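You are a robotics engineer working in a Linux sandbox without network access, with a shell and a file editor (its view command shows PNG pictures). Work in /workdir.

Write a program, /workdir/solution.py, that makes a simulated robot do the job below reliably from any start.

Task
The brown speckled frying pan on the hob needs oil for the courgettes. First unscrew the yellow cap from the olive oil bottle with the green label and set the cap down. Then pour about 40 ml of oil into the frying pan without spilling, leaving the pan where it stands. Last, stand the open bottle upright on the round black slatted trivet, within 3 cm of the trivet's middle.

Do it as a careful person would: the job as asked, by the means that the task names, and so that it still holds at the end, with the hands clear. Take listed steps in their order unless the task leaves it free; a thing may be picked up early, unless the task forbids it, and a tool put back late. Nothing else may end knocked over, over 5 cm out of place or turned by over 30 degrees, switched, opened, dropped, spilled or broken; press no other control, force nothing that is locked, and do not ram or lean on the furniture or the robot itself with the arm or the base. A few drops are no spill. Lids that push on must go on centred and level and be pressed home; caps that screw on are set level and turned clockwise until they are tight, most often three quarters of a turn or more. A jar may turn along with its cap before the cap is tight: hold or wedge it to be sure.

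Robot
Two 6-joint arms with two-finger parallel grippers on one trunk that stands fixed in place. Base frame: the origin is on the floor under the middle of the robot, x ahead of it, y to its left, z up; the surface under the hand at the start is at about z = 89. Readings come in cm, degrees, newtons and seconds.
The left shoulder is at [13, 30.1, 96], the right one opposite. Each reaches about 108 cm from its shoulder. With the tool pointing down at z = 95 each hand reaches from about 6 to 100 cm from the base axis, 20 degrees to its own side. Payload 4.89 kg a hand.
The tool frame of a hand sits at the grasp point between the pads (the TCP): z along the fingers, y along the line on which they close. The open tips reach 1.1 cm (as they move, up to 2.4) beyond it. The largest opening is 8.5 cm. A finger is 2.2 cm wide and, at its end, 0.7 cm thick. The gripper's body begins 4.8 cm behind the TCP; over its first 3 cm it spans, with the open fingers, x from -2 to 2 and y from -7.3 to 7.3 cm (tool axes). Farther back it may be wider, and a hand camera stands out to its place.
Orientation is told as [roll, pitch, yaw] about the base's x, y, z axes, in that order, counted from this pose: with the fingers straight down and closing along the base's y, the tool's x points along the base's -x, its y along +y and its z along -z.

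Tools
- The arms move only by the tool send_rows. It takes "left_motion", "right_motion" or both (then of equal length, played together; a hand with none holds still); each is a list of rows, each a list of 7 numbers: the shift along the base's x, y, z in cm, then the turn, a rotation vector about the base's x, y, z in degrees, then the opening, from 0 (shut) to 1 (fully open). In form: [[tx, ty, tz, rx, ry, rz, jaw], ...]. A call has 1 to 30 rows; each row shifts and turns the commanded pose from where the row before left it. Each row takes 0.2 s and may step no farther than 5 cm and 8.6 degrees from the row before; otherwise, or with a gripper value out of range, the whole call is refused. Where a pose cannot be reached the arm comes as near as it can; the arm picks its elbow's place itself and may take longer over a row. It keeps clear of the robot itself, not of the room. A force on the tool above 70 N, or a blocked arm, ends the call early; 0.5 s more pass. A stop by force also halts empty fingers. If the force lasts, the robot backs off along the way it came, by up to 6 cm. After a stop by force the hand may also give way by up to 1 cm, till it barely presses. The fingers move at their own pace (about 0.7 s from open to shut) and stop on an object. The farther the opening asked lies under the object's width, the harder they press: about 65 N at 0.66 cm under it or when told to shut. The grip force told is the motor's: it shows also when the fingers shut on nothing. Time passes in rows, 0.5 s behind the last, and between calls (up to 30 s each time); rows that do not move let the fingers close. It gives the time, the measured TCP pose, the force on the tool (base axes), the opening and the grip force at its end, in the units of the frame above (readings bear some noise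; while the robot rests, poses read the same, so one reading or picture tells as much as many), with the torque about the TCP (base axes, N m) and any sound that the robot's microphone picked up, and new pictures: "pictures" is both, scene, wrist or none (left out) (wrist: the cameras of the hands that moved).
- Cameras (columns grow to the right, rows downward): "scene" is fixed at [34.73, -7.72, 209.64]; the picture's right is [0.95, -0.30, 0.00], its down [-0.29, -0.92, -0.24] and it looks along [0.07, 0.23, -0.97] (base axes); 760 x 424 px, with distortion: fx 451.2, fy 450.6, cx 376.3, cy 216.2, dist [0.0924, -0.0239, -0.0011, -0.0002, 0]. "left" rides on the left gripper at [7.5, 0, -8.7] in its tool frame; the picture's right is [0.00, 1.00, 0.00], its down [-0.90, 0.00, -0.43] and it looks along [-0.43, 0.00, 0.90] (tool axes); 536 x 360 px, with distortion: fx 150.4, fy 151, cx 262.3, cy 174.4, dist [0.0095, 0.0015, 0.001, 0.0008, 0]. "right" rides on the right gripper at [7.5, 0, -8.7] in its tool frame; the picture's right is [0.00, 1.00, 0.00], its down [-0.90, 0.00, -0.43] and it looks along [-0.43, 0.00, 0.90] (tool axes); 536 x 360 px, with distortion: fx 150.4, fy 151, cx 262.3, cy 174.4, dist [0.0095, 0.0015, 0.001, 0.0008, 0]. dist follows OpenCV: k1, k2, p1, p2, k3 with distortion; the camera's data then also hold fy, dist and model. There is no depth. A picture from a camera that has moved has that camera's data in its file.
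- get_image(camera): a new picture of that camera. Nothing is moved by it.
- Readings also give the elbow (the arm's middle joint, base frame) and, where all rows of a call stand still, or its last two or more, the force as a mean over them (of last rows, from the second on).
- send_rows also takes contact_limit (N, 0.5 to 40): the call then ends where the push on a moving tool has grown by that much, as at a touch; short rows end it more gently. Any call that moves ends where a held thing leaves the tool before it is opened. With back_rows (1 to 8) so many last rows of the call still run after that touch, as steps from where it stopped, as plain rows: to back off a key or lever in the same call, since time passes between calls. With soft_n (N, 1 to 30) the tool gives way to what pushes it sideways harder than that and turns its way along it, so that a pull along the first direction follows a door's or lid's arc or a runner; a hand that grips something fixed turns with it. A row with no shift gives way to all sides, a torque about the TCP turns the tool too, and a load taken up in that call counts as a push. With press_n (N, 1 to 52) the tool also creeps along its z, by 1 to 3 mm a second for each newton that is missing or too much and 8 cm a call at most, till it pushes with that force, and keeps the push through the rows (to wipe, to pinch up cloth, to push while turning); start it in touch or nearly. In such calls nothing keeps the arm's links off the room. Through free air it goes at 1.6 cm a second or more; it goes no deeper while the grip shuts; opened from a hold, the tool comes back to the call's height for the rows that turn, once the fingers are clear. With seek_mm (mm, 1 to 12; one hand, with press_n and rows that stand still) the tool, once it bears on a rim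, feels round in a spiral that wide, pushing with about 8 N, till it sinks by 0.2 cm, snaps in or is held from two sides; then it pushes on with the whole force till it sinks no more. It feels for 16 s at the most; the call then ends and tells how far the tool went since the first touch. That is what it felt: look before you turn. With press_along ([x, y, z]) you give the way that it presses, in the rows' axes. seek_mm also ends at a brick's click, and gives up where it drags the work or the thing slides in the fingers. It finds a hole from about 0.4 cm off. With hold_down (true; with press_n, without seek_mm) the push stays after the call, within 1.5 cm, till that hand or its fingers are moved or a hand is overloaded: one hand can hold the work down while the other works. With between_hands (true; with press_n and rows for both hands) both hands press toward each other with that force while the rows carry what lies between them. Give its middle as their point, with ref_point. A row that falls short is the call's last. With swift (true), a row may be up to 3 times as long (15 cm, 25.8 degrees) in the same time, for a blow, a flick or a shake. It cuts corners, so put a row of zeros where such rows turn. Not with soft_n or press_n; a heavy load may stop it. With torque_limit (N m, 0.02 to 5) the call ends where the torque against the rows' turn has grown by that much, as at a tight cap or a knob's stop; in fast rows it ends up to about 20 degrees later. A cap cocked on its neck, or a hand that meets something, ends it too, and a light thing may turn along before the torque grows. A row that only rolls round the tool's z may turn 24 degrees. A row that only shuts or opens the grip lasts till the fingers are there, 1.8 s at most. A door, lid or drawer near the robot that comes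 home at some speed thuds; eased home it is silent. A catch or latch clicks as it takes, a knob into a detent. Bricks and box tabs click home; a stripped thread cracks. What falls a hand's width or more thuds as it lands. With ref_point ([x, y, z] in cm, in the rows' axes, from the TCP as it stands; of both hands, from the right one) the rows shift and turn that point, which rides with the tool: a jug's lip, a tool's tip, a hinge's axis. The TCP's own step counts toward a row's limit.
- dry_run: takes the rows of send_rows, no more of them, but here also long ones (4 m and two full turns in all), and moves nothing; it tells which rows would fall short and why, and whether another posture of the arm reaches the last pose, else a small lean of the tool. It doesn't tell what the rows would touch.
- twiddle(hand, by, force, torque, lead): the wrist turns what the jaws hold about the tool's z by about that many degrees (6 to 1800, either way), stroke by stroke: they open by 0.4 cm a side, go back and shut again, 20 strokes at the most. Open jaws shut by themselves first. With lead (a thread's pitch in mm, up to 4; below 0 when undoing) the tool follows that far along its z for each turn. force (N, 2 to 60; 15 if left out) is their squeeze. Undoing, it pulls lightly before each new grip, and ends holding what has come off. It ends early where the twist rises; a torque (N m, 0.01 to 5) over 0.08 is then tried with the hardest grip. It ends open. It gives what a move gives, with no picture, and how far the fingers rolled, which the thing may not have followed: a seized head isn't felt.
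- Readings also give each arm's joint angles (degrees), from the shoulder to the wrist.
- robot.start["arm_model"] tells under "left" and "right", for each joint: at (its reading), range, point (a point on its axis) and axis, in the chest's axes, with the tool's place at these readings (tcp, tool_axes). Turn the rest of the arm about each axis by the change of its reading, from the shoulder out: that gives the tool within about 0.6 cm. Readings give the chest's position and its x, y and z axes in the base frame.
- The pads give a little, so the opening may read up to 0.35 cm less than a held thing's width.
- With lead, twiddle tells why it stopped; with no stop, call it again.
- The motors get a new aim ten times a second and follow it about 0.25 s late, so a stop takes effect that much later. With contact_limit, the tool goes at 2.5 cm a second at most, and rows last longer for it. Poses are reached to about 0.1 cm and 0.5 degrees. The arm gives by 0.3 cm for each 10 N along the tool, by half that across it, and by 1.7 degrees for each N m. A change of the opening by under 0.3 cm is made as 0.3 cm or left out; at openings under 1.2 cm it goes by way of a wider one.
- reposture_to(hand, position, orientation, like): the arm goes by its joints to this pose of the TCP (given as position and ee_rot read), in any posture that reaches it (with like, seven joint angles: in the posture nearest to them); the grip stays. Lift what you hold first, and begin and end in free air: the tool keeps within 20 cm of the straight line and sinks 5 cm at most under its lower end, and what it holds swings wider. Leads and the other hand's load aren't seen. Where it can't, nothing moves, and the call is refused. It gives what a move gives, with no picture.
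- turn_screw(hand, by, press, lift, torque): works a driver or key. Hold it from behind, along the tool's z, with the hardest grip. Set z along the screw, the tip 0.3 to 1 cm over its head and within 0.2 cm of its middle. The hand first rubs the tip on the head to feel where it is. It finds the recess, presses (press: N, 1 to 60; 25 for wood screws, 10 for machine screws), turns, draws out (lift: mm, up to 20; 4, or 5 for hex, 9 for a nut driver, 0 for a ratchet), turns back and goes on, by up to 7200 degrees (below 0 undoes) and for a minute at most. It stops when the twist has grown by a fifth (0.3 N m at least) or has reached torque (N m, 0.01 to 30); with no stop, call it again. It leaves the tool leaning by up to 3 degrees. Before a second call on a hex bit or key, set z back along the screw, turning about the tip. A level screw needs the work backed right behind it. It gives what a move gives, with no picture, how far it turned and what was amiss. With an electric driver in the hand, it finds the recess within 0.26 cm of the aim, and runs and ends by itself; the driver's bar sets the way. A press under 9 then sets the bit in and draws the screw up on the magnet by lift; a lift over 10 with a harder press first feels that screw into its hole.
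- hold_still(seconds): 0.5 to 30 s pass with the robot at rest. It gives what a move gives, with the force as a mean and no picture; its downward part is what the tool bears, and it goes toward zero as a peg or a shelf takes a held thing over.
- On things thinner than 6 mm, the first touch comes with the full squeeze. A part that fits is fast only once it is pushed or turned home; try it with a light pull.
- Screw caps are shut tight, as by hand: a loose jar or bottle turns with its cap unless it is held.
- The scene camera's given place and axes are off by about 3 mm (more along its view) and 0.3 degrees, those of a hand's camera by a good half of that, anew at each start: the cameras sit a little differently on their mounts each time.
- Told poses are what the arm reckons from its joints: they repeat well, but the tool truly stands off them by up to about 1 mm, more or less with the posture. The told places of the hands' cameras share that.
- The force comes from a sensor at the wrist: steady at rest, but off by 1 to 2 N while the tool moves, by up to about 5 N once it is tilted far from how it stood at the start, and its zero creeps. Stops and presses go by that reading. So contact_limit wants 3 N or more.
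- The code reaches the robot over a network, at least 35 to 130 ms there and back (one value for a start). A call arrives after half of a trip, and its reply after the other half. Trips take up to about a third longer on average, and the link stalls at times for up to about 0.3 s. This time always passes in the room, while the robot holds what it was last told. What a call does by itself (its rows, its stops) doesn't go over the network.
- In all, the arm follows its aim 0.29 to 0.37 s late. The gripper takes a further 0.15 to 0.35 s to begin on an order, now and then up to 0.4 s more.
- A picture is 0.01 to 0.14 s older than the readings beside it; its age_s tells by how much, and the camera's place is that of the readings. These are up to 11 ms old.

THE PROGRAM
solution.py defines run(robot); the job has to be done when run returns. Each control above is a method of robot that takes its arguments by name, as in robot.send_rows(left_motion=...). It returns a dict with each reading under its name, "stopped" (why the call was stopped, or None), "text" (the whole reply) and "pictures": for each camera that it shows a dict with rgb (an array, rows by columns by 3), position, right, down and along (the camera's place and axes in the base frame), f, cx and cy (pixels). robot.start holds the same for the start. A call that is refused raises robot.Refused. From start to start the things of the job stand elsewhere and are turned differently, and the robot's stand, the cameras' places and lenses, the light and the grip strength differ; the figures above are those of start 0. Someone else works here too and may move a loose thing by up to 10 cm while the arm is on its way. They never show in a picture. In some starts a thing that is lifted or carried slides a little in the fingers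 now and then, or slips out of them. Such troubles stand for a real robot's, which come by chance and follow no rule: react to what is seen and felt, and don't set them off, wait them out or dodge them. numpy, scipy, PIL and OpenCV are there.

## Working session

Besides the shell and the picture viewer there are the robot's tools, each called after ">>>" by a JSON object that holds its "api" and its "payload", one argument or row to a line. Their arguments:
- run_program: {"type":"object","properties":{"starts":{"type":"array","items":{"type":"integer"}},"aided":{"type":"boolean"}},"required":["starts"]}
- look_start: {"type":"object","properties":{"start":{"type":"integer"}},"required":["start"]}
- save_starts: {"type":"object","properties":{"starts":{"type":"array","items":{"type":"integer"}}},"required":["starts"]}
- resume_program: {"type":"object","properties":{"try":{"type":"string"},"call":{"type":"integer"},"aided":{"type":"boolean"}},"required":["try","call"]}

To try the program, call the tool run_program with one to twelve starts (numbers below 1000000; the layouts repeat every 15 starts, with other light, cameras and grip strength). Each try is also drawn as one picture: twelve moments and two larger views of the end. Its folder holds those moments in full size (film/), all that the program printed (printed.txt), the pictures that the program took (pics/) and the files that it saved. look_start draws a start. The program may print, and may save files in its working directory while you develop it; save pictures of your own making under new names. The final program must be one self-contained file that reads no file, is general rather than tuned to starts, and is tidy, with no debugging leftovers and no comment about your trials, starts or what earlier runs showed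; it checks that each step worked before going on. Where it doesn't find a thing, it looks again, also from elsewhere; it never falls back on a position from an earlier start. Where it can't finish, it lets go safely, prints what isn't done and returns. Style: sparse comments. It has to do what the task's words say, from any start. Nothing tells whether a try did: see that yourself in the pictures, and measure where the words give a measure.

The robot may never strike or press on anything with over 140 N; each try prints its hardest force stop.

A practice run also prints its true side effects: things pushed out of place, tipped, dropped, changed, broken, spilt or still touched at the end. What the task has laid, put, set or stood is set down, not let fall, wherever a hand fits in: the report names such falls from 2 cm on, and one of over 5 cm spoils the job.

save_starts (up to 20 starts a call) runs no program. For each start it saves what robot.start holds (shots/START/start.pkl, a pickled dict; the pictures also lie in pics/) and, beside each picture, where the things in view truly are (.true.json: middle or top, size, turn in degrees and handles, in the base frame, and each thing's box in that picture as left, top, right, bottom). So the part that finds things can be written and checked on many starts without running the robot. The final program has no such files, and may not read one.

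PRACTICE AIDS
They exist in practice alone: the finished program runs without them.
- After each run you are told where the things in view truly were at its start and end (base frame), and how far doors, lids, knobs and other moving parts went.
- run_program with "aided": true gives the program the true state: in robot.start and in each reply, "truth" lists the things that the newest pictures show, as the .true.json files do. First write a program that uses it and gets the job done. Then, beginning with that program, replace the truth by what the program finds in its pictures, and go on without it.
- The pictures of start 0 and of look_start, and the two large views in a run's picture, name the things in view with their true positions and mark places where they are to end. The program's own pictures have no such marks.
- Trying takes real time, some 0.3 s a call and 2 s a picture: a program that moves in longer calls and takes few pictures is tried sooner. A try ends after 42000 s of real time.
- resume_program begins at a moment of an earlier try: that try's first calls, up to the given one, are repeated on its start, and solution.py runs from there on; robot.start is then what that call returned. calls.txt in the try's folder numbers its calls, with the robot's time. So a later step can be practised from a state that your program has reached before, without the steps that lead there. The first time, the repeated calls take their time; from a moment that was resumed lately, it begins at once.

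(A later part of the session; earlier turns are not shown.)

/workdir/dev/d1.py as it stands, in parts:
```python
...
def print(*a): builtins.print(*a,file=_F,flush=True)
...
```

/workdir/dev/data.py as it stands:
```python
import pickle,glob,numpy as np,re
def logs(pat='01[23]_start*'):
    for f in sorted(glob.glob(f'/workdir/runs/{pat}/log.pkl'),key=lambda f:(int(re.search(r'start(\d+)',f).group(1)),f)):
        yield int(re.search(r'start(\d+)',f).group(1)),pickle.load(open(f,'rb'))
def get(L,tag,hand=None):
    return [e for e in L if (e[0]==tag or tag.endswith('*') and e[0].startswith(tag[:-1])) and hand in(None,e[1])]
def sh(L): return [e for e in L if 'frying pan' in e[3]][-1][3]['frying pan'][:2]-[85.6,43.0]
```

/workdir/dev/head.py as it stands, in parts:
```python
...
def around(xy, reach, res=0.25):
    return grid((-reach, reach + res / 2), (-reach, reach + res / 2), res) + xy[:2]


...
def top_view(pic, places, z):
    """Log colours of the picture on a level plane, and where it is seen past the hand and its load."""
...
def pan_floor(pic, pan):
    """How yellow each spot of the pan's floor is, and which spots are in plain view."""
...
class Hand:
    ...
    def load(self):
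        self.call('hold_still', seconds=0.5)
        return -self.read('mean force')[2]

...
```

View /tmp/a.png

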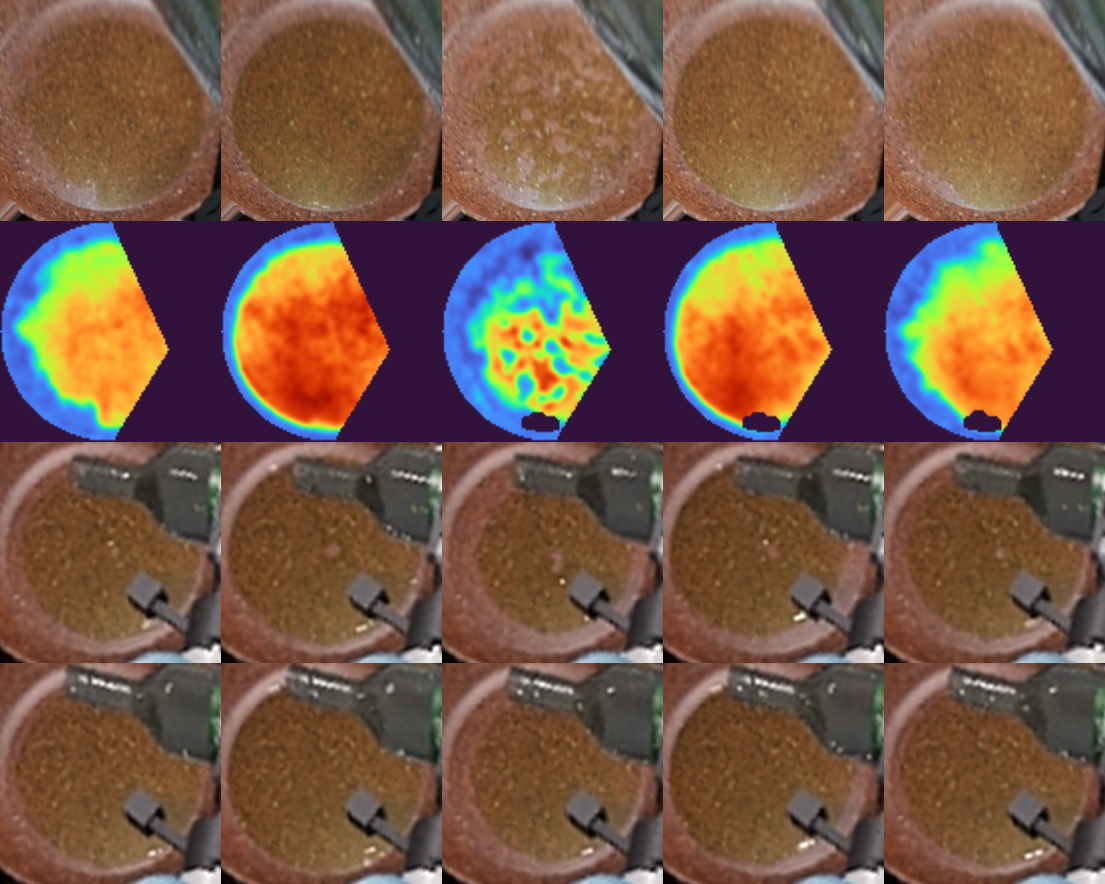

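```bash
cd /workdir/dev; wc -l head.py job.py dbg.py; cat head.py
```

```text
  381 head.py
  347 job.py
   31 dbg.py
  759 total
"""Open the olive oil, pour 40 ml into the frying pan and stand the bottle on the trivet.

The left hand holds the bottle and pours; the right hand unscrews the cap and watches.
Lengths are in cm, angles in degrees, forces in N.
"""
import warnings
from itertools import combinations

import cv2
import numpy as np
from scipy.spatial.transform import Rotation

COUNTER_Z = 89.0
BOTTLE_H, GRIP_HEIGHT = 27.8, 11.0
CAP_R, CAP_H, CAP_TOP_Z = 1.55, 2.2, COUNTER_Z + 28.1
TRIVET_R, TRIVET_Z, SLAT_PITCH = 9.0, COUNTER_Z + 1.8, 2.04
PAN_R, PAN_RIM_Z, PAN_FLOOR_Z = 14.15, COUNTER_Z + 9.5, COUNTER_Z + 5.2

WANTED_ML = 40.0
PUDDLE_DEPTH = 0.31
PULSE_ML = 2.4  # one tip of the bottle gives this times the square of its angle past the onset of flow
ML_PER_DEGREE = 33.0  # the onset moves on by one degree for this much oil gone

UP = np.array([0.0, 0.0, 1.0])
TOOL_DOWN = np.diag([-1.0, 1.0, -1.0])
TOOL_LEVEL = np.array([[0.0, 0.0, 1.0], [0.0, -1.0, 0.0], [1.0, 0.0, 0.0]])
SWING_CENTRE = np.array([0.0, 13.0])  # the level left hand points away from here
RIGHT_ARM_FOOT = np.array([6.0, -42.0])
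SIDE_POSTURE = [37, -12, 0, 99, -4, -107, 0]


class Trouble(Exception):
    pass


# Geometry

def turn(axes, *angles):
    return Rotation.from_euler(axes, angles if len(angles) > 1 else angles[0], degrees=True).as_matrix()


def at(xy, z):
    return np.array([xy[0], xy[1], z], float)


def gap(a, b):
    return np.linalg.norm(np.asarray(a)[..., :2] - np.asarray(b)[..., :2], axis=-1)


def grid(xs, ys, res=0.25):
    return np.stack(np.meshgrid(np.arange(*xs, res), np.arange(*ys, res), indexing='ij'), -1)


def around(xy, reach, res=0.25):
    return grid((-reach, reach + res / 2), (-reach, reach + res / 2), res) + xy[:2]


def from_above(xy, z, yaw=0.0, pitch=0.0, roll=0.0):
    return at(xy, z), turn('ZYX', yaw, pitch, roll) @ TOOL_DOWN


def from_side(xy, z, yaw, pitch=0.0, tilt=0.0):
    return at(xy, z), turn('ZYX', yaw, pitch, -tilt) @ TOOL_LEVEL


def facing(xy, z, back=0.0):
    dx, dy = xy[:2] - SWING_CENTRE
    pos, rot = from_side(xy, z, np.degrees(np.arctan2(dy, dx)))
    return pos - back * rot[:, 2], rot


def tipped(pan, z, tilt, back=0.0, pitch=0.0):
    """The left hand's pose that has the bottle's mouth over the pan, or that far short of it."""
    pos, rot = from_side(pan, z, -12, pitch, tilt)
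    return at(pos - back * rot[:, 2] - (BOTTLE_H - GRIP_HEIGHT) * rot[:, 0], z), rot


def in_reach_of_both(xy):
    return (gap(xy, RIGHT_ARM_FOOT) < 71) & (gap(xy, SWING_CENTRE) > 38) & (abs(xy[..., 1] - 7) < 10)


# Pictures

def project(pic, points):
    q = (np.asarray(points, float) - pic['position']) @ np.array([pic['right'], pic['down'], pic['along']]).T
    depth = np.maximum(q[..., 2], 1e-3)
    x, y = q[..., 0] / depth, q[..., 1] / depth
    k1, k2, p1, p2, k3 = pic['dist']
    r2 = np.minimum(x * x + y * y, 9.0)
    gain = 1 + r2 * (k1 + r2 * (k2 + r2 * k3))
    u = x * gain + 2 * p1 * x * y + p2 * (r2 + 2 * x * x)
    v = y * gain + p1 * (r2 + 2 * y * y) + 2 * p2 * x * y
    pixels = np.stack([pic['f'] * u + pic['cx'], pic['fy'] * v + pic['cy']], -1)
    pixels[(q[..., 2] < 1) | (r2 > 6)] = -1e4
    return pixels.astype(np.float32)


def back_project(pic, pixel, z):
    lens = np.array([[pic['f'], 0, pic['cx']], [0, pic['fy'], pic['cy']], [0, 0, 1]])
    x, y = cv2.undistortPoints(np.array([[pixel]], float), lens, pic['dist'])[0, 0]
    ray = x * pic['right'] + y * pic['down'] + pic['along']
    return (pic['position'] + ray * (z - pic['position'][2]) / ray[2])[:2]


def top_view(pic, places, z):
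    """Log colours of the picture on a level plane, and where it is seen past the hand and its load."""
    pixels = project(pic, np.dstack([places, np.full(places.shape[:2], z)]))
    u, v = pixels[..., 0], pixels[..., 1]
    rgb = cv2.remap(pic['rgb'], u, v, cv2.INTER_CUBIC, borderMode=cv2.BORDER_REPLICATE)
    fingers = pic['cy'] + 16 + 0.4 * np.maximum(abs(u - pic['cx']) - 90, 0)
    seen = (u > 2) & (u < pic['rgb'].shape[1] - 3) & (v > 2) & (v < fingers)
    if pic['holding']:
        seen &= abs(u - pic['cx']) > 90
    return np.log(rgb.astype(np.float32) + 8), seen


def blur(image, sigma):
    return cv2.GaussianBlur(image.astype(np.float32), (0, 0), sigma)


def detail(image):
    return blur(image, 1) - blur(image, 8)


def best_of(finds):
    return max(finds, key=lambda find: find[0], default=(0.0, None))


def outline(pixels):
    hull = cv2.convexHull(pixels.astype(np.float32))
    m = cv2.moments(hull)
    return hull, m['m00'], np.array([m['m10'], m['m01']]) / max(m['m00'], 1e-6)


def find_caps(pic, top_z=CAP_TOP_Z):
    """(overlap, place) of each yellow blob, fitted with a cap whose top is at that height."""
    red, green, blue = np.log(blur(pic['rgb'], 0.7) + 8).transpose(2, 0, 1)
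    yellow = (green - blue > 0.4) & (red - green > -0.03) & (red - green < 0.7 * (green - blue) - 0.04)
    yellow = cv2.morphologyEx(yellow.astype(np.uint8), cv2.MORPH_CLOSE, np.ones((3, 3)))
    angles = np.radians(np.arange(0, 360, 10))
    rim = CAP_R * np.column_stack([np.cos(angles), np.sin(angles)])
    finds = []
    for contour in cv2.findContours(yellow, cv2.RETR_EXTERNAL, cv2.CHAIN_APPROX_NONE)[0]:
        blob, area, middle = outline(contour[:, 0])
        if area < 12 or cv2.contourArea(contour) < 0.6 * area:
            continue
        xy = target = back_project(pic, middle, top_z - CAP_H / 2)
        if gap(xy, pic['position']) > 3 * (pic['position'][2] - top_z):
            continue
        for _ in range(3):
            points = [at(p, z) for p in xy + rim for z in (top_z, top_z - CAP_H)]
            model, model_area, model_middle = outline(project(pic, points))
            xy = xy + target - back_project(pic, model_middle, top_z - CAP_H / 2)
        shared = cv2.intersectConvexConvex(blob, model)[0]
        finds.append((shared / (area + model_area - shared), xy))
    return finds


def cap_near(pic, xy, reach=14.0, top_z=CAP_TOP_Z):
    overlap, place = best_of(find for find in find_caps(pic, top_z) if gap(find[1], xy) < reach)
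    return place if overlap > 0.6 else None


def cap_in_two(pics):
    """(overlap, place) of the cap that two of the pictures agree on."""
    return best_of(((a[0] + b[0]) / 2, (a[1] + b[1]) / 2)
                   for one, other in combinations(map(find_caps, pics), 2)
                   for a in one for b in other if gap(a[1], b[1]) < 2)


def find_trivet(pic):
    """(match, middle) of the best fit of a slatted disc on the counter."""
    places = grid((15, 72), (-40, 60))
    colours, seen = top_view(pic, places, TRIVET_Z)
    patch = around((0, 0), 11)
    radius, half = gap(patch, (0, 0)), len(patch) // 2
    image = np.pad(np.tanh(detail(colours.mean(2)) / 0.2) * seen, half)
    finds = []
    for way in np.radians(np.arange(0, 180, 4)):
        slots = (np.cos(2 * np.pi * patch @ [np.cos(way), np.sin(way)] / SLAT_PITCH) < 0) & (radius < TRIVET_R - 0.9)
        model = detail(-1.0 * slots - 0.5 * (radius < TRIVET_R)) * (radius < 11)
        match = cv2.matchTemplate(image, model, cv2.TM_CCORR) / np.abs(model).sum()
        finds.append((match.max(), places.reshape(-1, 2)[match.argmax()]))
    return best_of(finds)


def trivet_stayed(before, after, trivet):
    """Compares the trivet's right-hand side, which the bottle does not hide."""
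    places = around(trivet, 11)
    side = (gap(places, trivet) < TRIVET_R + 1) & (places[..., 1] < trivet[1] - 4)
    a, b = (detail(top_view(pic, places, TRIVET_Z)[0].mean(2))[side] for pic in (before, after))
    return np.corrcoef(a, b)[0, 1] > 0.72


def find_pan(pic, places):
    """(match, middle) of the best fit of the red-brown bowl within the given places."""
    def brown_share(ring):
        ring = (ring / ring.sum()).astype(np.float32)
        found, known = (cv2.filter2D(image.astype(np.float32), -1, ring, borderType=cv2.BORDER_CONSTANT)
                        for image in (brown & seen, seen))
        return found / np.maximum(known, 0.4)

    colours, seen = top_view(pic, places, PAN_RIM_Z)
    red, green, blue = blur(colours, 1.6).transpose(2, 0, 1)
    brown = (red - green > 0.2) & (red - green > 0.85 * (green - blue))
    radius = gap(around((0, 0), PAN_R + 2), (0, 0))
    inside, rim, outside = map(brown_share, (radius < PAN_R, abs(radius - PAN_R + 1) < 1, abs(radius - PAN_R - 1) < 1))
    match = 0.3 * inside + 0.7 * (rim - outside)
    return match.max(), places.reshape(-1, 2)[match.argmax()]


def grain(pic, places):
    colours, seen = top_view(pic, places, COUNTER_Z)
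    smooth = blur(colours.mean(2), 1.4)
    along, across = (smooth - cv2.blur(smooth, size) for size in ((7, 1), (1, 7)))
    strength = np.sqrt(blur(0.7 * along ** 2 + 0.3 * across ** 2, 2.8) + 0.008 ** 2)
    return along / strength * seen, blur(colours, 1.6)


def clearance(first, second, places):
    """How far each place is from anything but bare counter, whose grain alone matches in two views."""
    (a, colours), (b, _) = grain(first, places), grain(second, places)
    b = max((np.roll(b, (i, j), (0, 1)) for i in range(-2, 3) for j in range(-2, 3)), key=lambda c: (a * c).sum())
    other = cv2.morphologyEx((blur(a * b, 4.4) < 0.24).astype(np.uint8), cv2.MORPH_OPEN, np.ones((9, 9)))
    bare = (other == 0) & (np.ptp(colours, axis=2) < 0.35)
    return cv2.distanceTransform(np.pad(bare, 1).astype(np.uint8), cv2.DIST_L2, 5)[1:-1, 1:-1] * 0.25


def fit_bottle(pics, feet, axes):
    """(match, index) of the bottle pose whose outline runs best along the pictures' edges."""
    heights = np.arange(1.5, 26.0, 0.6)[:, None]
    radii = np.interp(heights, [18.0, 19.2, 22.1], [3.68, 3.4, 1.25])
    match = np.zeros(len(feet))
    for pic in pics:
        dv, du = np.gradient(blur(np.log(pic['rgb'].astype(np.float32) + 8), 0.7), axis=(0, 1))
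        slope = ((du + 1j * dv) ** 2).sum(2) / ((du ** 2 + dv ** 2).sum(2) + 0.01)
        slope = np.dstack([slope.real, slope.imag]).astype(np.float32)
        across = np.cross(axes, feet - pic['position'])[:, None]
        distance = np.maximum(np.linalg.norm(across, axis=2, keepdims=True), 4.5)
        across, sine = across / distance, radii / distance
        middle = feet[:, None] + heights * axes[:, None] - radii * sine * np.cross(across, axes[:, None])
        for side in (-1, 1):
            pixels = project(pic, middle + side * radii * np.sqrt(1 - sine ** 2) * across)
            edge = cv2.remap(slope, pixels[..., 0], pixels[..., 1], cv2.INTER_LINEAR) @ [1, 1j]
            way = np.exp(2j * np.angle(np.gradient(pixels @ [1, 1j], axis=1)))
            match -= (edge / way).real.mean(1) / (2 * len(pics))
    return match.max(), match.argmax()


def find_standing_bottle(pics, near, foot_z):
    feet = np.array([at(xy, foot_z) for xy in around(near, 11, 0.2).reshape(-1, 2)])
    match, best = fit_bottle(pics, feet, np.tile(UP, (len(feet), 1)))
    return match, feet[best, :2]


def find_held_bottle(pics, pos, rot):
    """The bottle's lean about the closing axis and its foot, in the frame of the hand that holds it."""
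    choices = np.meshgrid(np.arange(-20, 21), np.arange(-0.6, 0.7, 0.2), np.arange(-2, 5.1, 0.4))
    lean, outward, slide = (values.ravel() for values in choices)
    axes = np.column_stack([np.cos(np.radians(lean)), 0 * lean, -np.sin(np.radians(lean))])
    feet = np.outer(outward, [0, 0, 1]) - (GRIP_HEIGHT + slide)[:, None] * axes
    best = fit_bottle(pics, pos + feet @ rot.T, axes @ rot.T)[1]
    return lean[best], feet[best]


def pan_floor(pic, pan):
    """How yellow each spot of the pan's floor is, and which spots are in plain view."""
    places = around(pan, 11, 0.2)
    colours, seen = top_view(pic, places, PAN_FLOOR_Z)
    red, green, blue = blur(colours, 1.5).transpose(2, 0, 1)
    plain = cv2.erode((seen & (red - green > 0.08)).astype(np.uint8), np.ones((5, 5))) > 0
    return green - blue, plain & (gap(places, pan) < 11)


def puddle_ml(pic, pan, dry_floor):
    """Volume of the round puddle that has turned the floor yellower than it was when dry."""
    dry, plain = dry_floor
    spots = around((0, 0), 11, 0.2)[plain][::2]
    change = np.clip(pan_floor(pic, pan)[0] - dry, -0.1, 0.4)[plain][::2]
    count = np.arange(1, int(0.85 * len(change)))
    share = count * (1 - count / len(change))
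    finds = []
    for middle in around((0, 0), 5).reshape(-1, 2):
        radii = gap(spots, middle)
        order = np.argsort(radii)[:len(count)]
        total = np.cumsum(change[order])
        score = (total - count * change.mean()) / np.sqrt(share)
        k = np.argmax(score)
        finds.append((score[k], total[k] / count[k], radii[order[k]]))
    score, yellowing, radius = max(finds)
    puddle_ml.dbg = (score, yellowing)
    return np.pi * radius ** 2 * PUDDLE_DEPTH if score > 0.8 and yellowing > 0.1 else 0.0


# Motion

class Hand:
    def __init__(self, robot, name, readings):
        self.robot, self.name, self.readings = robot, name, readings
        self.jaw, self.tare = 1.0, 0.0

    def read(self, key):
        return np.array(self.readings[f'{self.name}_{key}'], float)

    @property
    def pos(self):
        return self.read('position')

    @property
    def rot(self):
        return turn('xyz', *self.read('ee_rot')) @ TOOL_DOWN

    def call(self, tool, **args):
        self.readings.update(getattr(self.robot, tool)(**args))
        return self.readings['stopped']

    def rows(self, poses, step=4.0):
        rows, last_pos, last_rot = [], self.pos, self.rot
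        for pos, rot in poses:
            shift = pos - last_pos
            spin = Rotation.from_matrix(rot @ last_rot.T).as_rotvec(degrees=True)
            n = int(np.ceil(max(1, np.linalg.norm(shift) / step, np.linalg.norm(spin) / 7)))
            rows += [[*(shift / n).tolist(), *(spin / n).tolist(), self.jaw]] * n
            last_pos, last_rot = pos, rot
        return rows

    def move(self, *poses, step=4.0, **options):
        """Goes through the poses and tells why it stopped early, if it did."""
        rows = self.rows(poses, step)
        for i in range(0, len(rows), 30):
            stopped = self.call('send_rows', **{f'{self.name}_motion': rows[i:i + 30]}, **options)
            if stopped:
                return stopped
        return 'out of reach' if np.linalg.norm(self.pos - poses[-1][0]) > 1.5 else None

    def go(self, *poses, **options):
        stopped = self.move(*poses, **options)
        if stopped:
            raise Trouble(f'the {self.name} hand did not get through ({stopped})')

    def raised(self, height):
        return self.pos + height * UP, self.rot

    def lower(self, z, force):
        self.move((at(self.pos, z), self.rot), step=0.3, contact_limit=force)

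    def grip(self, jaw):
        self.jaw = jaw
        self.call('send_rows', **{f'{self.name}_motion': [[0, 0, 0, 0, 0, 0, jaw]]})

    def shut_on(self, width):
        self.grip(0.0)
        return abs(self.read('gripper_width') - width) < 0.5

    def load(self):
        self.call('hold_still', seconds=0.5)
        return -self.read('mean force')[2]

    def take(self, width):
        self.tare = self.load()
        return self.shut_on(width)

    def bears_bottle(self):
        return self.load() - self.tare > 3.5

    def lift_bottle(self, height):
        return not self.move(self.raised(height), step=0.8) and self.bears_bottle()

    def look(self, pose=None):
        if pose:
            self.go(pose)
        pic = dict(self.robot.get_image(camera=self.name)['pictures'][self.name])
        pic.update({key: np.array(pic[key], float) for key in ('position', 'right', 'down', 'along', 'dist')})
        return dict(pic, holding=self.jaw == 0)

    def reposture(self, pose, like):
        with warnings.catch_warnings():
            warnings.simplefilter('ignore')
            angles = Rotation.from_matrix(pose[1] @ TOOL_DOWN.T).as_euler('xyz', degrees=True)
        if self.call('reposture_to', hand=self.name, position=pose[0].tolist(), orientation=angles.tolist(), like=like):
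            raise Trouble(f'the {self.name} arm could not change its posture')
```

```bash
cd /workdir/dev; cat job.py; cat dbg.py
```

```text
# The job

PARKED = from_above((38, -36), 128)
HIGH_DOWNWARD, HIGH_LEVEL = from_above((38, 10), 130), from_side((45, 5), 130, -20)
COUNTER = grid((18, 68), (-42, 38))


class Job:
    def __init__(self, robot):
        readings = dict(robot.start)
        self.left, self.right = Hand(robot, 'left', readings), Hand(robot, 'right', readings)
        self.bottle = self.trivet = self.pan = self.room = None
        self.undone = ['unscrew the cap and set it down', 'pour the oil', 'stand the bottle on the trivet']

    def work(self):
        self.survey()
        self.hold_bottle()
        for step in (self.open_bottle, self.pour, self.stand_on_trivet):
            step()
            self.undone.pop(0)

    def search(self, what, hand, poses, find, good, pics=()):
        """Takes pictures from one pose after another till the thing is found in them."""
        pics, poses = list(pics), list(poses)
        while True:
            match, place = find(pics)
            if match > good:
                return place
            if not poses:
                raise Trouble(f'{what} was not found')
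            pics.append(hand.look(poses.pop(0)))

    def search_bottle(self, pics=()):
        poses = [from_above(xy, 133) for xy in ((45, 22), (50, 36), (38, 30), (40, 8), (52, 4))]
        self.bottle = self.search('the bottle', self.left, poses, cap_in_two, 0.65, pics)

    def survey(self):
        self.right.go(PARKED)
        pics = [self.left.look(from_above((43, 32), 133))]
        hob = grid((50, 130), (-25, 70))
        poses = [from_above(xy, 129, pitch=-35) for xy in ((62, 30), (68, 24), (62, 12))]
        self.pan = self.search('the pan', self.left, poses, lambda ps: best_of(find_pan(p, hob) for p in ps), 0.42)
        pics += [self.left.look(from_above((43, y), 133)) for y in (15, 0)]
        self.room = clearance(pics[1], pics[2], COUNTER)
        poses = [from_above(xy, 128) for xy in ((48, 5), (42, -8), (48, 22))]
        self.trivet = self.search('the trivet', self.left, poses, lambda ps: best_of(map(find_trivet, ps)), 0.26, pics)
        self.search_bottle(pics)

    def free_spot(self, wish, allowed):
        for margin in (5.0, 4.3):
            spots = COUNTER[allowed & (self.room > margin) & (gap(COUNTER, self.trivet) > TRIVET_R + margin)]
            if len(spots):
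                return spots[np.argmin(gap(spots, wish))]
        raise Trouble('no free spot was found on the counter')

    def reach_cap(self, hand, guess, z, top_z=CAP_TOP_Z):
        """Brings the open fingers down round the cap, following it if it has moved."""
        hand.jaw = 1.0
        for _ in range(5):
            cap = cap_near(hand.look(from_above(guess, top_z + 10, 90)), guess, top_z=top_z)
            if cap is None:
                return False
            if gap(cap, guess) < 1.5:
                blocked = hand.move(from_above(cap, z + 6, 90), from_above(cap, z, 90), step=2, contact_limit=8)
                if not blocked and cap_near(hand.look(), cap, 0.7, top_z) is not None:
                    return True
                hand.go(from_above(hand.pos, top_z + 10, 90))
            guess = cap
        return False

    def fetch_bottle(self):
        """Carries the shut bottle by its cap, just above the counter, to where both hands can work on it."""
        left, z = self.left, CAP_TOP_Z - 0.8
        for _ in range(5):
            if self.reach_cap(left, self.bottle, z):
                match, trivet = find_trivet(self.right.look(PARKED))
                if match > 0.26:
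                    self.trivet = trivet
                spot = self.free_spot((47, 9), in_reach_of_both(COUNTER))
                passes_trivet = gap(np.linspace(left.pos[:2], spot, 30), self.trivet).min() < TRIVET_R + 4.8
                height = 3.3 if passes_trivet else 1.8
                carried = (left.take(3.2) and left.lift_bottle(height)
                           and not left.move(from_above(spot, z + height), step=1.2))
                if left.bears_bottle():
                    left.lower(z - 1.5, 9)
                left.grip(1.0)
                left.go(left.raised(11))
                if carried:
                    self.bottle = left.pos[:2]
                    return
            self.search_bottle()
        raise Trouble('the bottle could not be fetched')

    def way_behind(self):
        z = COUNTER_Z + GRIP_HEIGHT
        beside, corner = self.bottle + [-2, -15], self.bottle + [-10, -10]
        return [facing(beside, 124), facing(beside, z), facing(corner, z), facing(self.bottle, z, back=10)]

    def aim_at_bottle(self, foot_z):
        left = self.left
        too_near = max(gap(left.pos, SWING_CENTRE) + 10 - gap(self.bottle, SWING_CENTRE), 0)
        left.go((left.pos - too_near * left.rot[:, 2], left.rot), facing(self.bottle, foot_z + GRIP_HEIGHT, back=10))

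    def take_body(self, foot_z):
        self.aim_at_bottle(foot_z)
        blocked = self.left.move(facing(self.bottle, foot_z + GRIP_HEIGHT), step=1, contact_limit=4)
        if not blocked and self.left.take(7.45):
            return True
        self.release_body()
        return False

    def release_body(self):
        left = self.left
        if left.jaw == 0 and left.bears_bottle():
            left.lower(COUNTER_Z + GRIP_HEIGHT - 2, 6)
        left.grip(1.0)
        left.move(facing(left.pos, left.pos[2], back=10), step=1.5)

    def see_cap(self, pose):
        """Checks from the right hand that the shut bottle stands where both hands reach it."""
        cap = cap_near(self.right.look(pose), self.bottle)
        if cap is not None:
            self.bottle = cap
        return cap is not None and gap(cap, RIGHT_ARM_FOOT) < 73 and gap(cap, SWING_CENTRE) > 36 and cap[1] > -5

    def hold_bottle(self):
        left = self.left
        for _ in range(3):
            self.fetch_bottle()
            left.go(HIGH_DOWNWARD)
            downward_posture = left.read('joint angles').tolist()
            left.reposture(HIGH_LEVEL, SIDE_POSTURE)
            if self.see_cap(from_above((44, -32), 130, roll=30)):
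                high, low, *rest = self.way_behind()
                left.go(high)
                left.go(low, step=2, contact_limit=10)
                left.go(*rest, step=2.5)
                for _ in range(4):
                    guess = self.bottle
                    if not self.see_cap(from_above(guess, CAP_TOP_Z + 10, 90)):
                        break
                    if gap(guess, self.bottle) < 1.5 and self.take_body(COUNTER_Z):
                        return
                self.right.go(PARKED)
                self.aim_at_bottle(COUNTER_Z)
                left.go(*self.way_behind()[::-1], HIGH_LEVEL, step=2.5)
            left.reposture(HIGH_DOWNWARD, downward_posture)
            self.search_bottle()
        raise Trouble('the bottle could not be gripped')

    def lift_cap(self):
        right, z = self.right, self.right.pos[2]
        right.jaw = 0.0
        right.move(right.raised(4), step=1, contact_limit=15)
        if right.shut_on(3.2) and right.pos[2] > z + 3:
            return True
        right.grip(1.0)
        return False

    def unscrew(self):
        for _ in range(3):
            told = self.right.call('twiddle', hand='right', by=-900, force=60, torque=2.5, lead=-3)
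            if told:
                return 'come off' in told
        return False

    def set_cap_down(self):
        right = self.right
        allowed = (gap(COUNTER, self.bottle) > 16) & (COUNTER[..., 1] < self.bottle[1] - 14)
        for _ in range(4):
            spot = self.free_spot((42, -20), allowed)
            z = max(right.pos[2], COUNTER_Z + 16)
            way = (at(right.pos, z), right.rot), from_above(spot, z, 90), from_above(spot, COUNTER_Z + 9, 90)
            if not right.move(*way):
                right.lower(COUNTER_Z + 0.5, 4)
            if not right.shut_on(3.2):
                right.grip(1.0)
                return False
            if right.pos[2] < COUNTER_Z + 3.7:
                right.grip(0.6)
                return cap_near(right.look(from_above(spot, COUNTER_Z + 14, 90)), spot, 8, COUNTER_Z + 2) is not None
            allowed &= gap(COUNTER, spot) > 6
        raise Trouble('the cap could not be set down')

    def pick_up_cap(self):
        """Looks for a cap that has left the fingers and takes it from the counter, if the hand fits there."""
        right, top_z = self.right, COUNTER_Z + 2
        for offset in ([2, -12], [2, -28]):
            pic = right.look(from_above(self.bottle + offset, 127))
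            cap = cap_near(pic, self.bottle + offset, 35, top_z)
            if cap is not None and cap[1] < self.bottle[1] - 14 and gap(cap, COUNTER[self.room > 3]).min() < 1:
                right.go(from_above(cap, 127, 90))
                return self.reach_cap(right, cap, top_z + 0.7, top_z) and right.shut_on(3.2) and self.lift_cap()
        return False

    def open_bottle(self):
        right, came_off = self.right, False
        for _ in range(5):
            if self.reach_cap(right, self.bottle, CAP_TOP_Z - 0.3):
                loose = self.unscrew()
                came_off |= loose
                held = loose and self.lift_cap()
            elif came_off:
                held = self.pick_up_cap()
                if not held:
                    print('The cap slipped from the fingers and could not be picked up again.')
                    break
            else:
                held = False
            if held and self.set_cap_down():
                break
            right.go(from_above(right.pos, CAP_TOP_Z + 10, 90))
        else:
            raise Trouble('the cap could not be taken off')
        right.jaw = 1.0
        right.go(from_above(right.pos, 126, 90), PARKED)

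    def see_standing_bottle(self, foot_z):
        def find(pics):
            return find_standing_bottle([from_behind, pics[-1]], self.bottle, foot_z) if pics else (0, None)

        from_behind = self.left.look()
        poses = [from_above(self.bottle + offset, 124, roll=15) for offset in ([4, -25], [12, -24], [-2, -28])]
        self.bottle = self.search('the upright bottle', self.right, poses, find, 0.39)

    def raise_bottle(self, foot_z):
        """Lifts the bottle, gripping it anew whenever its weight does not come along."""
        left = self.left
        for _ in range(5):
            if left.jaw == 0 or self.take_body(foot_z):
                if left.lift_bottle(2) and left.lift_bottle(6):
                    return
                self.release_body()
            self.see_standing_bottle(foot_z)
        raise Trouble('the bottle could not be lifted')

    def way_to_pan(self):
        lane = self.pan[1] - 15
        return [facing(np.array([52, 14]), 118), from_side((62, lane), 121, -5),
                from_side((self.pan[0] - 18, lane), 121, -12)]

    def look_into_pan(self):
        """A picture from the tipped hand, with the pan where it is reckoned to be."""
        for _ in range(4):
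            pic = self.left.look(tipped(self.pan, 116, 50, back=13, pitch=8))
            match, pan = find_pan(pic, around(self.pan, 30))
            if match < 0.4:
                self.left.go(self.way_to_pan()[-1])
                pic = self.left.look(tipped(self.pan, 121, 35, back=22, pitch=15))
                match, pan = find_pan(pic, around(self.pan, 30))
            elif gap(pan, self.pan) < 2.5:
                return pic
            if match > 0.4:
                self.pan = pan
        raise Trouble('the pan was not found under the bottle')

    def tip_once(self, tilt):
        short, full = tipped(self.pan, 108.5, tilt - 9), tipped(self.pan, 108.5, tilt)
        self.left.go(short, *[full] * 9, short, tipped(self.pan, 116, 50, back=13, pitch=8), step=2.5)

    def pour(self):
        """Pours in short tips of the bottle and sizes each one by what the puddle shows of the last."""
        left = self.left
        self.raise_bottle(COUNTER_Z)
        tilt = 84 - 6 * max(left.load() - left.tare - 8.3, 0)
        left.go(*self.way_to_pan(), step=2.5)
        self.pan = find_pan(self.look_into_pan(), around(self.pan, 30))[1]
        dry_floor = pan_floor(self.look_into_pan(), self.pan)
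        poured = 0.0
        for _ in range(30):
            self.tip_once(tilt)
            fresh = max(puddle_ml(self.look_into_pan(), self.pan, dry_floor) - poured, 0)
            poured += fresh
            missing = WANTED_ML - poured
            if missing < 2:
                print(f'Poured about {poured:.0f} ml.')
                left.go(*self.way_to_pan()[::-1], step=2.5)
                return
            if fresh > 0.8:
                portion = missing if missing < 10 else min(0.65 * missing, 20)
                tilt += fresh / ML_PER_DEGREE + np.sqrt(portion / PULSE_ML) - np.sqrt(fresh / PULSE_ML)
            else:
                tilt += 0.8 if poured else 2
            if tilt > 102:
                break
        raise Trouble(f'only about {poured:.0f} ml were seen in the pan')

    def see_trivet(self):
        """The right hand's pose and picture from close beside the trivet."""
        for offset in ([4, -25], [4, -25], [10, -14], [4, -25], [4, -34], [4, -25]):
            pose = from_above(self.trivet + offset, 124, roll=15)
            pic = self.right.look(pose)
            match, trivet = find_trivet(pic)
            if match > 0.26:
                moved, self.trivet = gap(trivet, self.trivet), trivet
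                if moved < 3 and offset == [4, -25]:
                    return pose, pic
        raise Trouble('the trivet was not found')

    def stand_on_trivet(self):
        left = self.left
        for _ in range(4):
            watching, before = self.see_trivet()
            left.go(facing(self.trivet, TRIVET_Z + GRIP_HEIGHT + 7), step=2)
            pics = [self.right.look(), left.look()]
            if trivet_stayed(before, pics[0], self.trivet):
                lean, foot = find_held_bottle(pics, left.pos, left.rot)
                upright = left.rot @ turn('Y', -lean)
                left.go((at(self.trivet, TRIVET_Z + 3) - upright @ foot, upright), step=1, contact_limit=8)
                self.bottle = self.trivet
                self.release_body()
                self.see_standing_bottle(TRIVET_Z)
                off = gap(self.bottle, self.trivet)
                if off < 1.7 and trivet_stayed(before, self.right.look(watching), self.trivet):
                    print(f'The bottle stands about {off:.1f} cm from the middle of the trivet.')
                    return
                self.raise_bottle(TRIVET_Z)
            left.go(self.way_to_pan()[0], step=2)
        raise Trouble('the bottle did not come to stand in the middle of the trivet')

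    def let_go(self):
        """Sets down what the hands still hold."""
        left, right = self.left, self.right
        if right.jaw == 0:
            right.lower(COUNTER_Z + 0.5, 4)
            right.grip(1.0)
        right.move(right.raised(128 - right.pos[2]))
        if left.jaw == 0:
            if left.pos[0] > 60:
                left.move(*self.way_to_pan()[::-1], step=2.5)
            if left.pos[2] > TRIVET_Z + GRIP_HEIGHT + 3:
                left.move(facing(self.bottle, TRIVET_Z + GRIP_HEIGHT + 6), step=2)
            self.release_body()


def run(robot):
    job = Job(robot)
    try:
        job.work()
    except (Trouble, robot.Refused) as trouble:
        print(f'Stopped: {trouble}. Not done: {"; ".join(job.undone)}.')
        try:
            job.let_go()
        except robot.Refused as refusal:
            print(f'Could not let go: {refusal}')


# ---- dev only
_run = run
def run(robot):
    import builtins, traceback, pickle
    F = open('notes.txt', 'w'); LOG = []
    def note(*a): builtins.print(*a, file=F, flush=True)
    g = globals()
    def wrap(name):
        f = g[name]
        def w(*a, **k):
            r = f(*a, **k); note('  ', name, r if name != 'find_held_bottle' else r); return r
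        g[name] = w
    for n in ('cap_near', 'cap_in_two', 'find_trivet', 'trivet_stayed', 'find_pan', 'find_standing_bottle', 'find_held_bottle', 'puddle_ml'): wrap(n)
    np.set_printoptions(precision=2, suppress=True, legacy='1.25')
    call = Hand.call
    def c(self, tool, **a):
        r = call(self, tool, **a); s = self.readings; n = self.name
        note(s['clock'], n, tool, s[n + '_position'], s[n + '_ee_rot'], 'F', s.get(n + '_mean force') if tool == 'hold_still' else s[n + '_contact_force'], 'w', s[n + '_gripper_width'], (r or '')[:70]); return r
    Hand.call = c
    look = Hand.look
    def l(self, pose=None):
        p = look(self, pose); LOG.append((str(self.readings['clock']), self.name, p)); return p
    Hand.look = l
    tip = Job.tip_once
    def t(self, tilt): note('TIP', tilt); tip(self, tilt)
    Job.tip_once = t
    try: _run(robot)
    except Exception: builtins.print(traceback.format_exc()[-900:])
    pickle.dump(LOG, open('log.pkl', 'wb'))
```

```bash
cd /workdir/dev; echo ------; cat t10.py; echo ------; cat t13.py; echo -----; cat t14.py; echo ----; cat cal2.py; ls ../runs; ls ../runs/*014*; nproc
```

```text
------
from data import logs,get,sh; from head import *
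import pickle
def P(p,h):
    p=dict(p); p['dist']=np.array(p['dist'],float); p['holding']=h; return p
E={};
for s,L in logs():
    pan=sh(L)+[94.5,39.6]
    for tag,h in(('pan',False),('pan2',True),('pan3',True)):
        if get(L,tag): m,xy=find_pan(P(get(L,tag)[0][2],h),grid((50,130),(-25,70)) if tag=='pan' else around(pan,30)); E.setdefault(tag,[]).append([m,*(xy-pan)])
    if get(L,'pan3'):
        v=puddle_ml(P(get(L,'pan3')[0][2],True),pan,pan_floor(P(get(L,'pan2')[0][2],True),pan)); print(s,round(v,1),np.round(puddle_ml.dbg,2),end='; ')
for k,v in E.items(): v=np.array(v); print('\n',k,'match',v[:,0].min().round(2),'bias',v[:,1:].mean(0).round(2),'max',abs(v[:,1:]).max(0).round(2),end='')
print()
for run,idx in(('014_start3',range(12,17)),('014_start5',range(12,21))):
    L=pickle.load(open(f'/workdir/runs/{run}/log.pkl','rb')); pan=np.array([99.5,39.6]); idx=list(idx); d=idx[2] if run[-1]=='3' else idx[1]
    dry=pan_floor(P(L[d][2],True),pan)
    for i in idx:
        p=P(L[i][2],True); m,xy=find_pan(p,around(pan,30)); v=puddle_ml(p,pan,dry) if i>d else -1; print(run,i,round(float(m),2),(xy-pan).round(2),round(v,1),np.round(puddle_ml.dbg,2))
------
from head import *
import pickle,sys
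def P(p,h=True):
    p=dict(p); p['dist']=np.array(p['dist'],float); p['holding']=h; return p
L0=pickle.load(open('/workdir/runs/014_start5/log.pkl','rb')); L=pickle.load(open(f'/workdir/runs/{sys.argv[1]}/log.pkl','rb')); pan=np.array([99.5,39.6])
dry=pan_floor(P(L0[13][2]),pan); ims=[];ds=[]
for e in [L0[19]]+L:
    v=puddle_ml(P(e[2]),pan,dry); ch=pan_floor(P(e[2]),pan)[0]-dry[0]; print(e[0],round(v,1),np.round(puddle_ml.dbg,2),round((ch*dry[1]).sum()*.04,1))
    G=around(pan,11,.14)[::-1,::-1]; ims.append((np.exp(top_view(P(e[2]),G,94.2)[0])-8).clip(0,255).astype(np.uint8)[...,::-1])
    ds.append(cv2.resize(cv2.applyColorMap((ch[::-1,::-1]*500+40).clip(0,255).astype(np.uint8),cv2.COLORMAP_TURBO),ims[-1].shape[:2]))
cv2.imwrite('/tmp/a.png',np.vstack([np.hstack(ims),np.hstack(ds)]))
-----
from head import *
import pickle
pan=np.array([99.5,39.6]); rows=[]
for run in('016','017','018','019','020'):
    LOG,F,dry,wet=pickle.load(open(f'/workdir/runs/{run}_start5/log.pkl','rb'))
    d=pan_floor(dry,pan); ch=pan_floor(wet,pan)[0]-d[0]; G=around(pan,11,.1)[::-1,::-1]
    a=(np.exp(top_view(wet,G,94.2)[0])-8).clip(0,255).astype(np.uint8)[...,::-1]
    b=cv2.resize(cv2.applyColorMap(((ch*500+40)*d[1])[::-1,::-1].clip(0,255).astype(np.uint8),cv2.COLORMAP_TURBO),a.shape[:2])
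    sc=[]
    for k in(-2,-1):
        q={k:(np.array(v,float) if k in('position','right','down','along','dist') else v) for k,v in LOG[k][2].items()}; q['holding']=False
        sc.append((np.exp(top_view(q,G,94.2)[0])-8).clip(0,255).astype(np.uint8)[...,::-1])
    rows.append(np.vstack([a,b]+sc)); print(run,puddle_ml(wet,pan,d)/.31,np.round(puddle_ml.dbg,2))
cv2.imwrite('/tmp/a.png',np.hstack(rows))
----
from head import *
import pickle,sys,head
pan=np.array([99.5,39.6]); out=[]
def view(p):
    q={k:(np.array(v,float) if k in('position','right','down','along','dist') else v) for k,v in p.items()}
    G=around(pan,11,.2); px=project(q,np.dstack([G,np.full(G.shape[:2],94.2)]))
    r,g,b=blur(np.log(cv2.remap(q['rgb'],px[...,0],px[...,1],cv2.INTER_CUBIC).astype(np.float32)+8),1.5).transpose(2,0,1)
    return g-b,(cv2.erode((r-g>.16).astype(np.uint8),np.ones((5,5)))>0)&(gap(G,pan)<11)
ims=[]
for run in sys.argv[1:]:
    LOG,F,dry,wet=pickle.load(open(f'/workdir/runs/{run}/log.pkl','rb'))
    d,m0=view(LOG[0][2]); A=[];T=[];row=[]
    for t,t2,p in LOG[1:]:
        v,m=view(p); head.pan_floor=lambda *a:(v,None); A.append(puddle_ml(None,pan,(d,m0&m))/.31); T.append((t2 or t+.1)-p['age_s'])
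        row.append(cv2.applyColorMap((((v-d)*500+40)*(m0&m)).clip(0,255).astype(np.uint8)[::-1,::-1],cv2.COLORMAP_TURBO))
    head.pan_floor=pan_floor; ims.append(np.hstack(row[:11]+[row[0]*0]*max(0,11-len(row))))
    A,T=np.array(A),np.array(T); f=np.array([x[:3] for x in F[1:-1]])
    print(run,'area',A.round(),'wrist view area',round(puddle_ml(wet,pan,pan_floor(dry,pan))/.31),'F',[float(x[2]) for x in F])
    res=[]
    for lag in(.0,.25,.5,.75):
        a=np.interp(f[:,1]-lag,T[:-1],A[:-1]); res.append(round((f[-1,2]-f[0,2])/(a[-1]-a[0])/.008976,3))
    print('   depth for lag 0/.25/.5/.75',res,'dA',round(a[-1]-a[0]),'dt',round(f[-1,1]-f[0,1],1))
cv2.imwrite('/tmp/a.png',np.vstack(ims))
002_start0
003_start0
004_start0
005_start0
006_start0
007_start0
008_start0
009_start0
010_start0
012_start1
012_start4
013_start10
013_start11
013_start12
013_start13
013_start14
013_start2
013_start3
013_start5
013_start6
013_start7
013_start8
013_start9
014_start3
014_start5
015_start5
016_start5
017_start5
018_start5
019_start5
020_start5
../runs/014_start3:
calls.txt
film
film.png
log.pkl
notes.txt
pics
printed.txt
solution.py

../runs/014_start5:
calls.txt
film
film.png
log.pkl
notes.txt
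pics
printed.txt
solution.py
2
```

```bash
cd /workdir/dev; cat > t15.py <<'E'
from data import logs,get,sh; from head import *
import pickle
def P(p,h=True):
    p=dict(p); p['dist']=np.array(p['dist'],float); p['holding']=h; return p
S=[]
for s,L in logs():
    pan=sh(L)+[94.5,39.6]
    if get(L,'pan3'): S.append((f's{s}',pan,P(get(L,'pan2')[0][2]),P(get(L,'pan3')[0][2])))
pan=np.array([99.5,39.6])
L=pickle.load(open('/workdir/runs/014_start3/log.pkl','rb'))
for i in (15,16): S.append((f'dry3_{i}',pan,P(L[14][2]),P(L[i][2])))
L=pickle.load(open('/workdir/runs/014_start5/log.pkl','rb'))
for i in range(14,20): S.append((f'r14_{i}',pan,P(L[13][2]),P(L[i][2])))
for run in('016','017','018','019','020'):
    LOG,F,dry,wet=pickle.load(open(f'/workdir/runs/{run}_start5/log.pkl','rb')); S.append((run,pan,dry,wet))
pickle.dump(S,open('pud_set.pkl','wb'))
ims=[]
for n,pan,dry,wet in S:
    d=pan_floor(dry,pan); ch=pan_floor(wet,pan)[0]-d[0]; G=around(pan,11,.16)[::-1,::-1]
    a=(np.exp(top_view(wet,G,94.2)[0])-8).clip(0,255).astype(np.uint8)[...,::-1].copy()
    b=cv2.resize(cv2.applyColorMap(((ch*500+40)*d[1])[::-1,::-1].clip(0,255).astype(np.uint8),cv2.COLORMAP_TURBO),a.shape[:2])
    cv2.putText(a,n,(2,12),0,.45,(255,255,255),1)
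    ims.append(np.vstack([a,b]))
while len(ims)%9: ims.append(ims[0]*0)
cv2.imwrite('/tmp/a.png',np.vstack([np.hstack(ims[i:i+9]) for i in range(0,len(ims),9)]))
print(len(S))
E
python3 t15.py
```

```text
26
```

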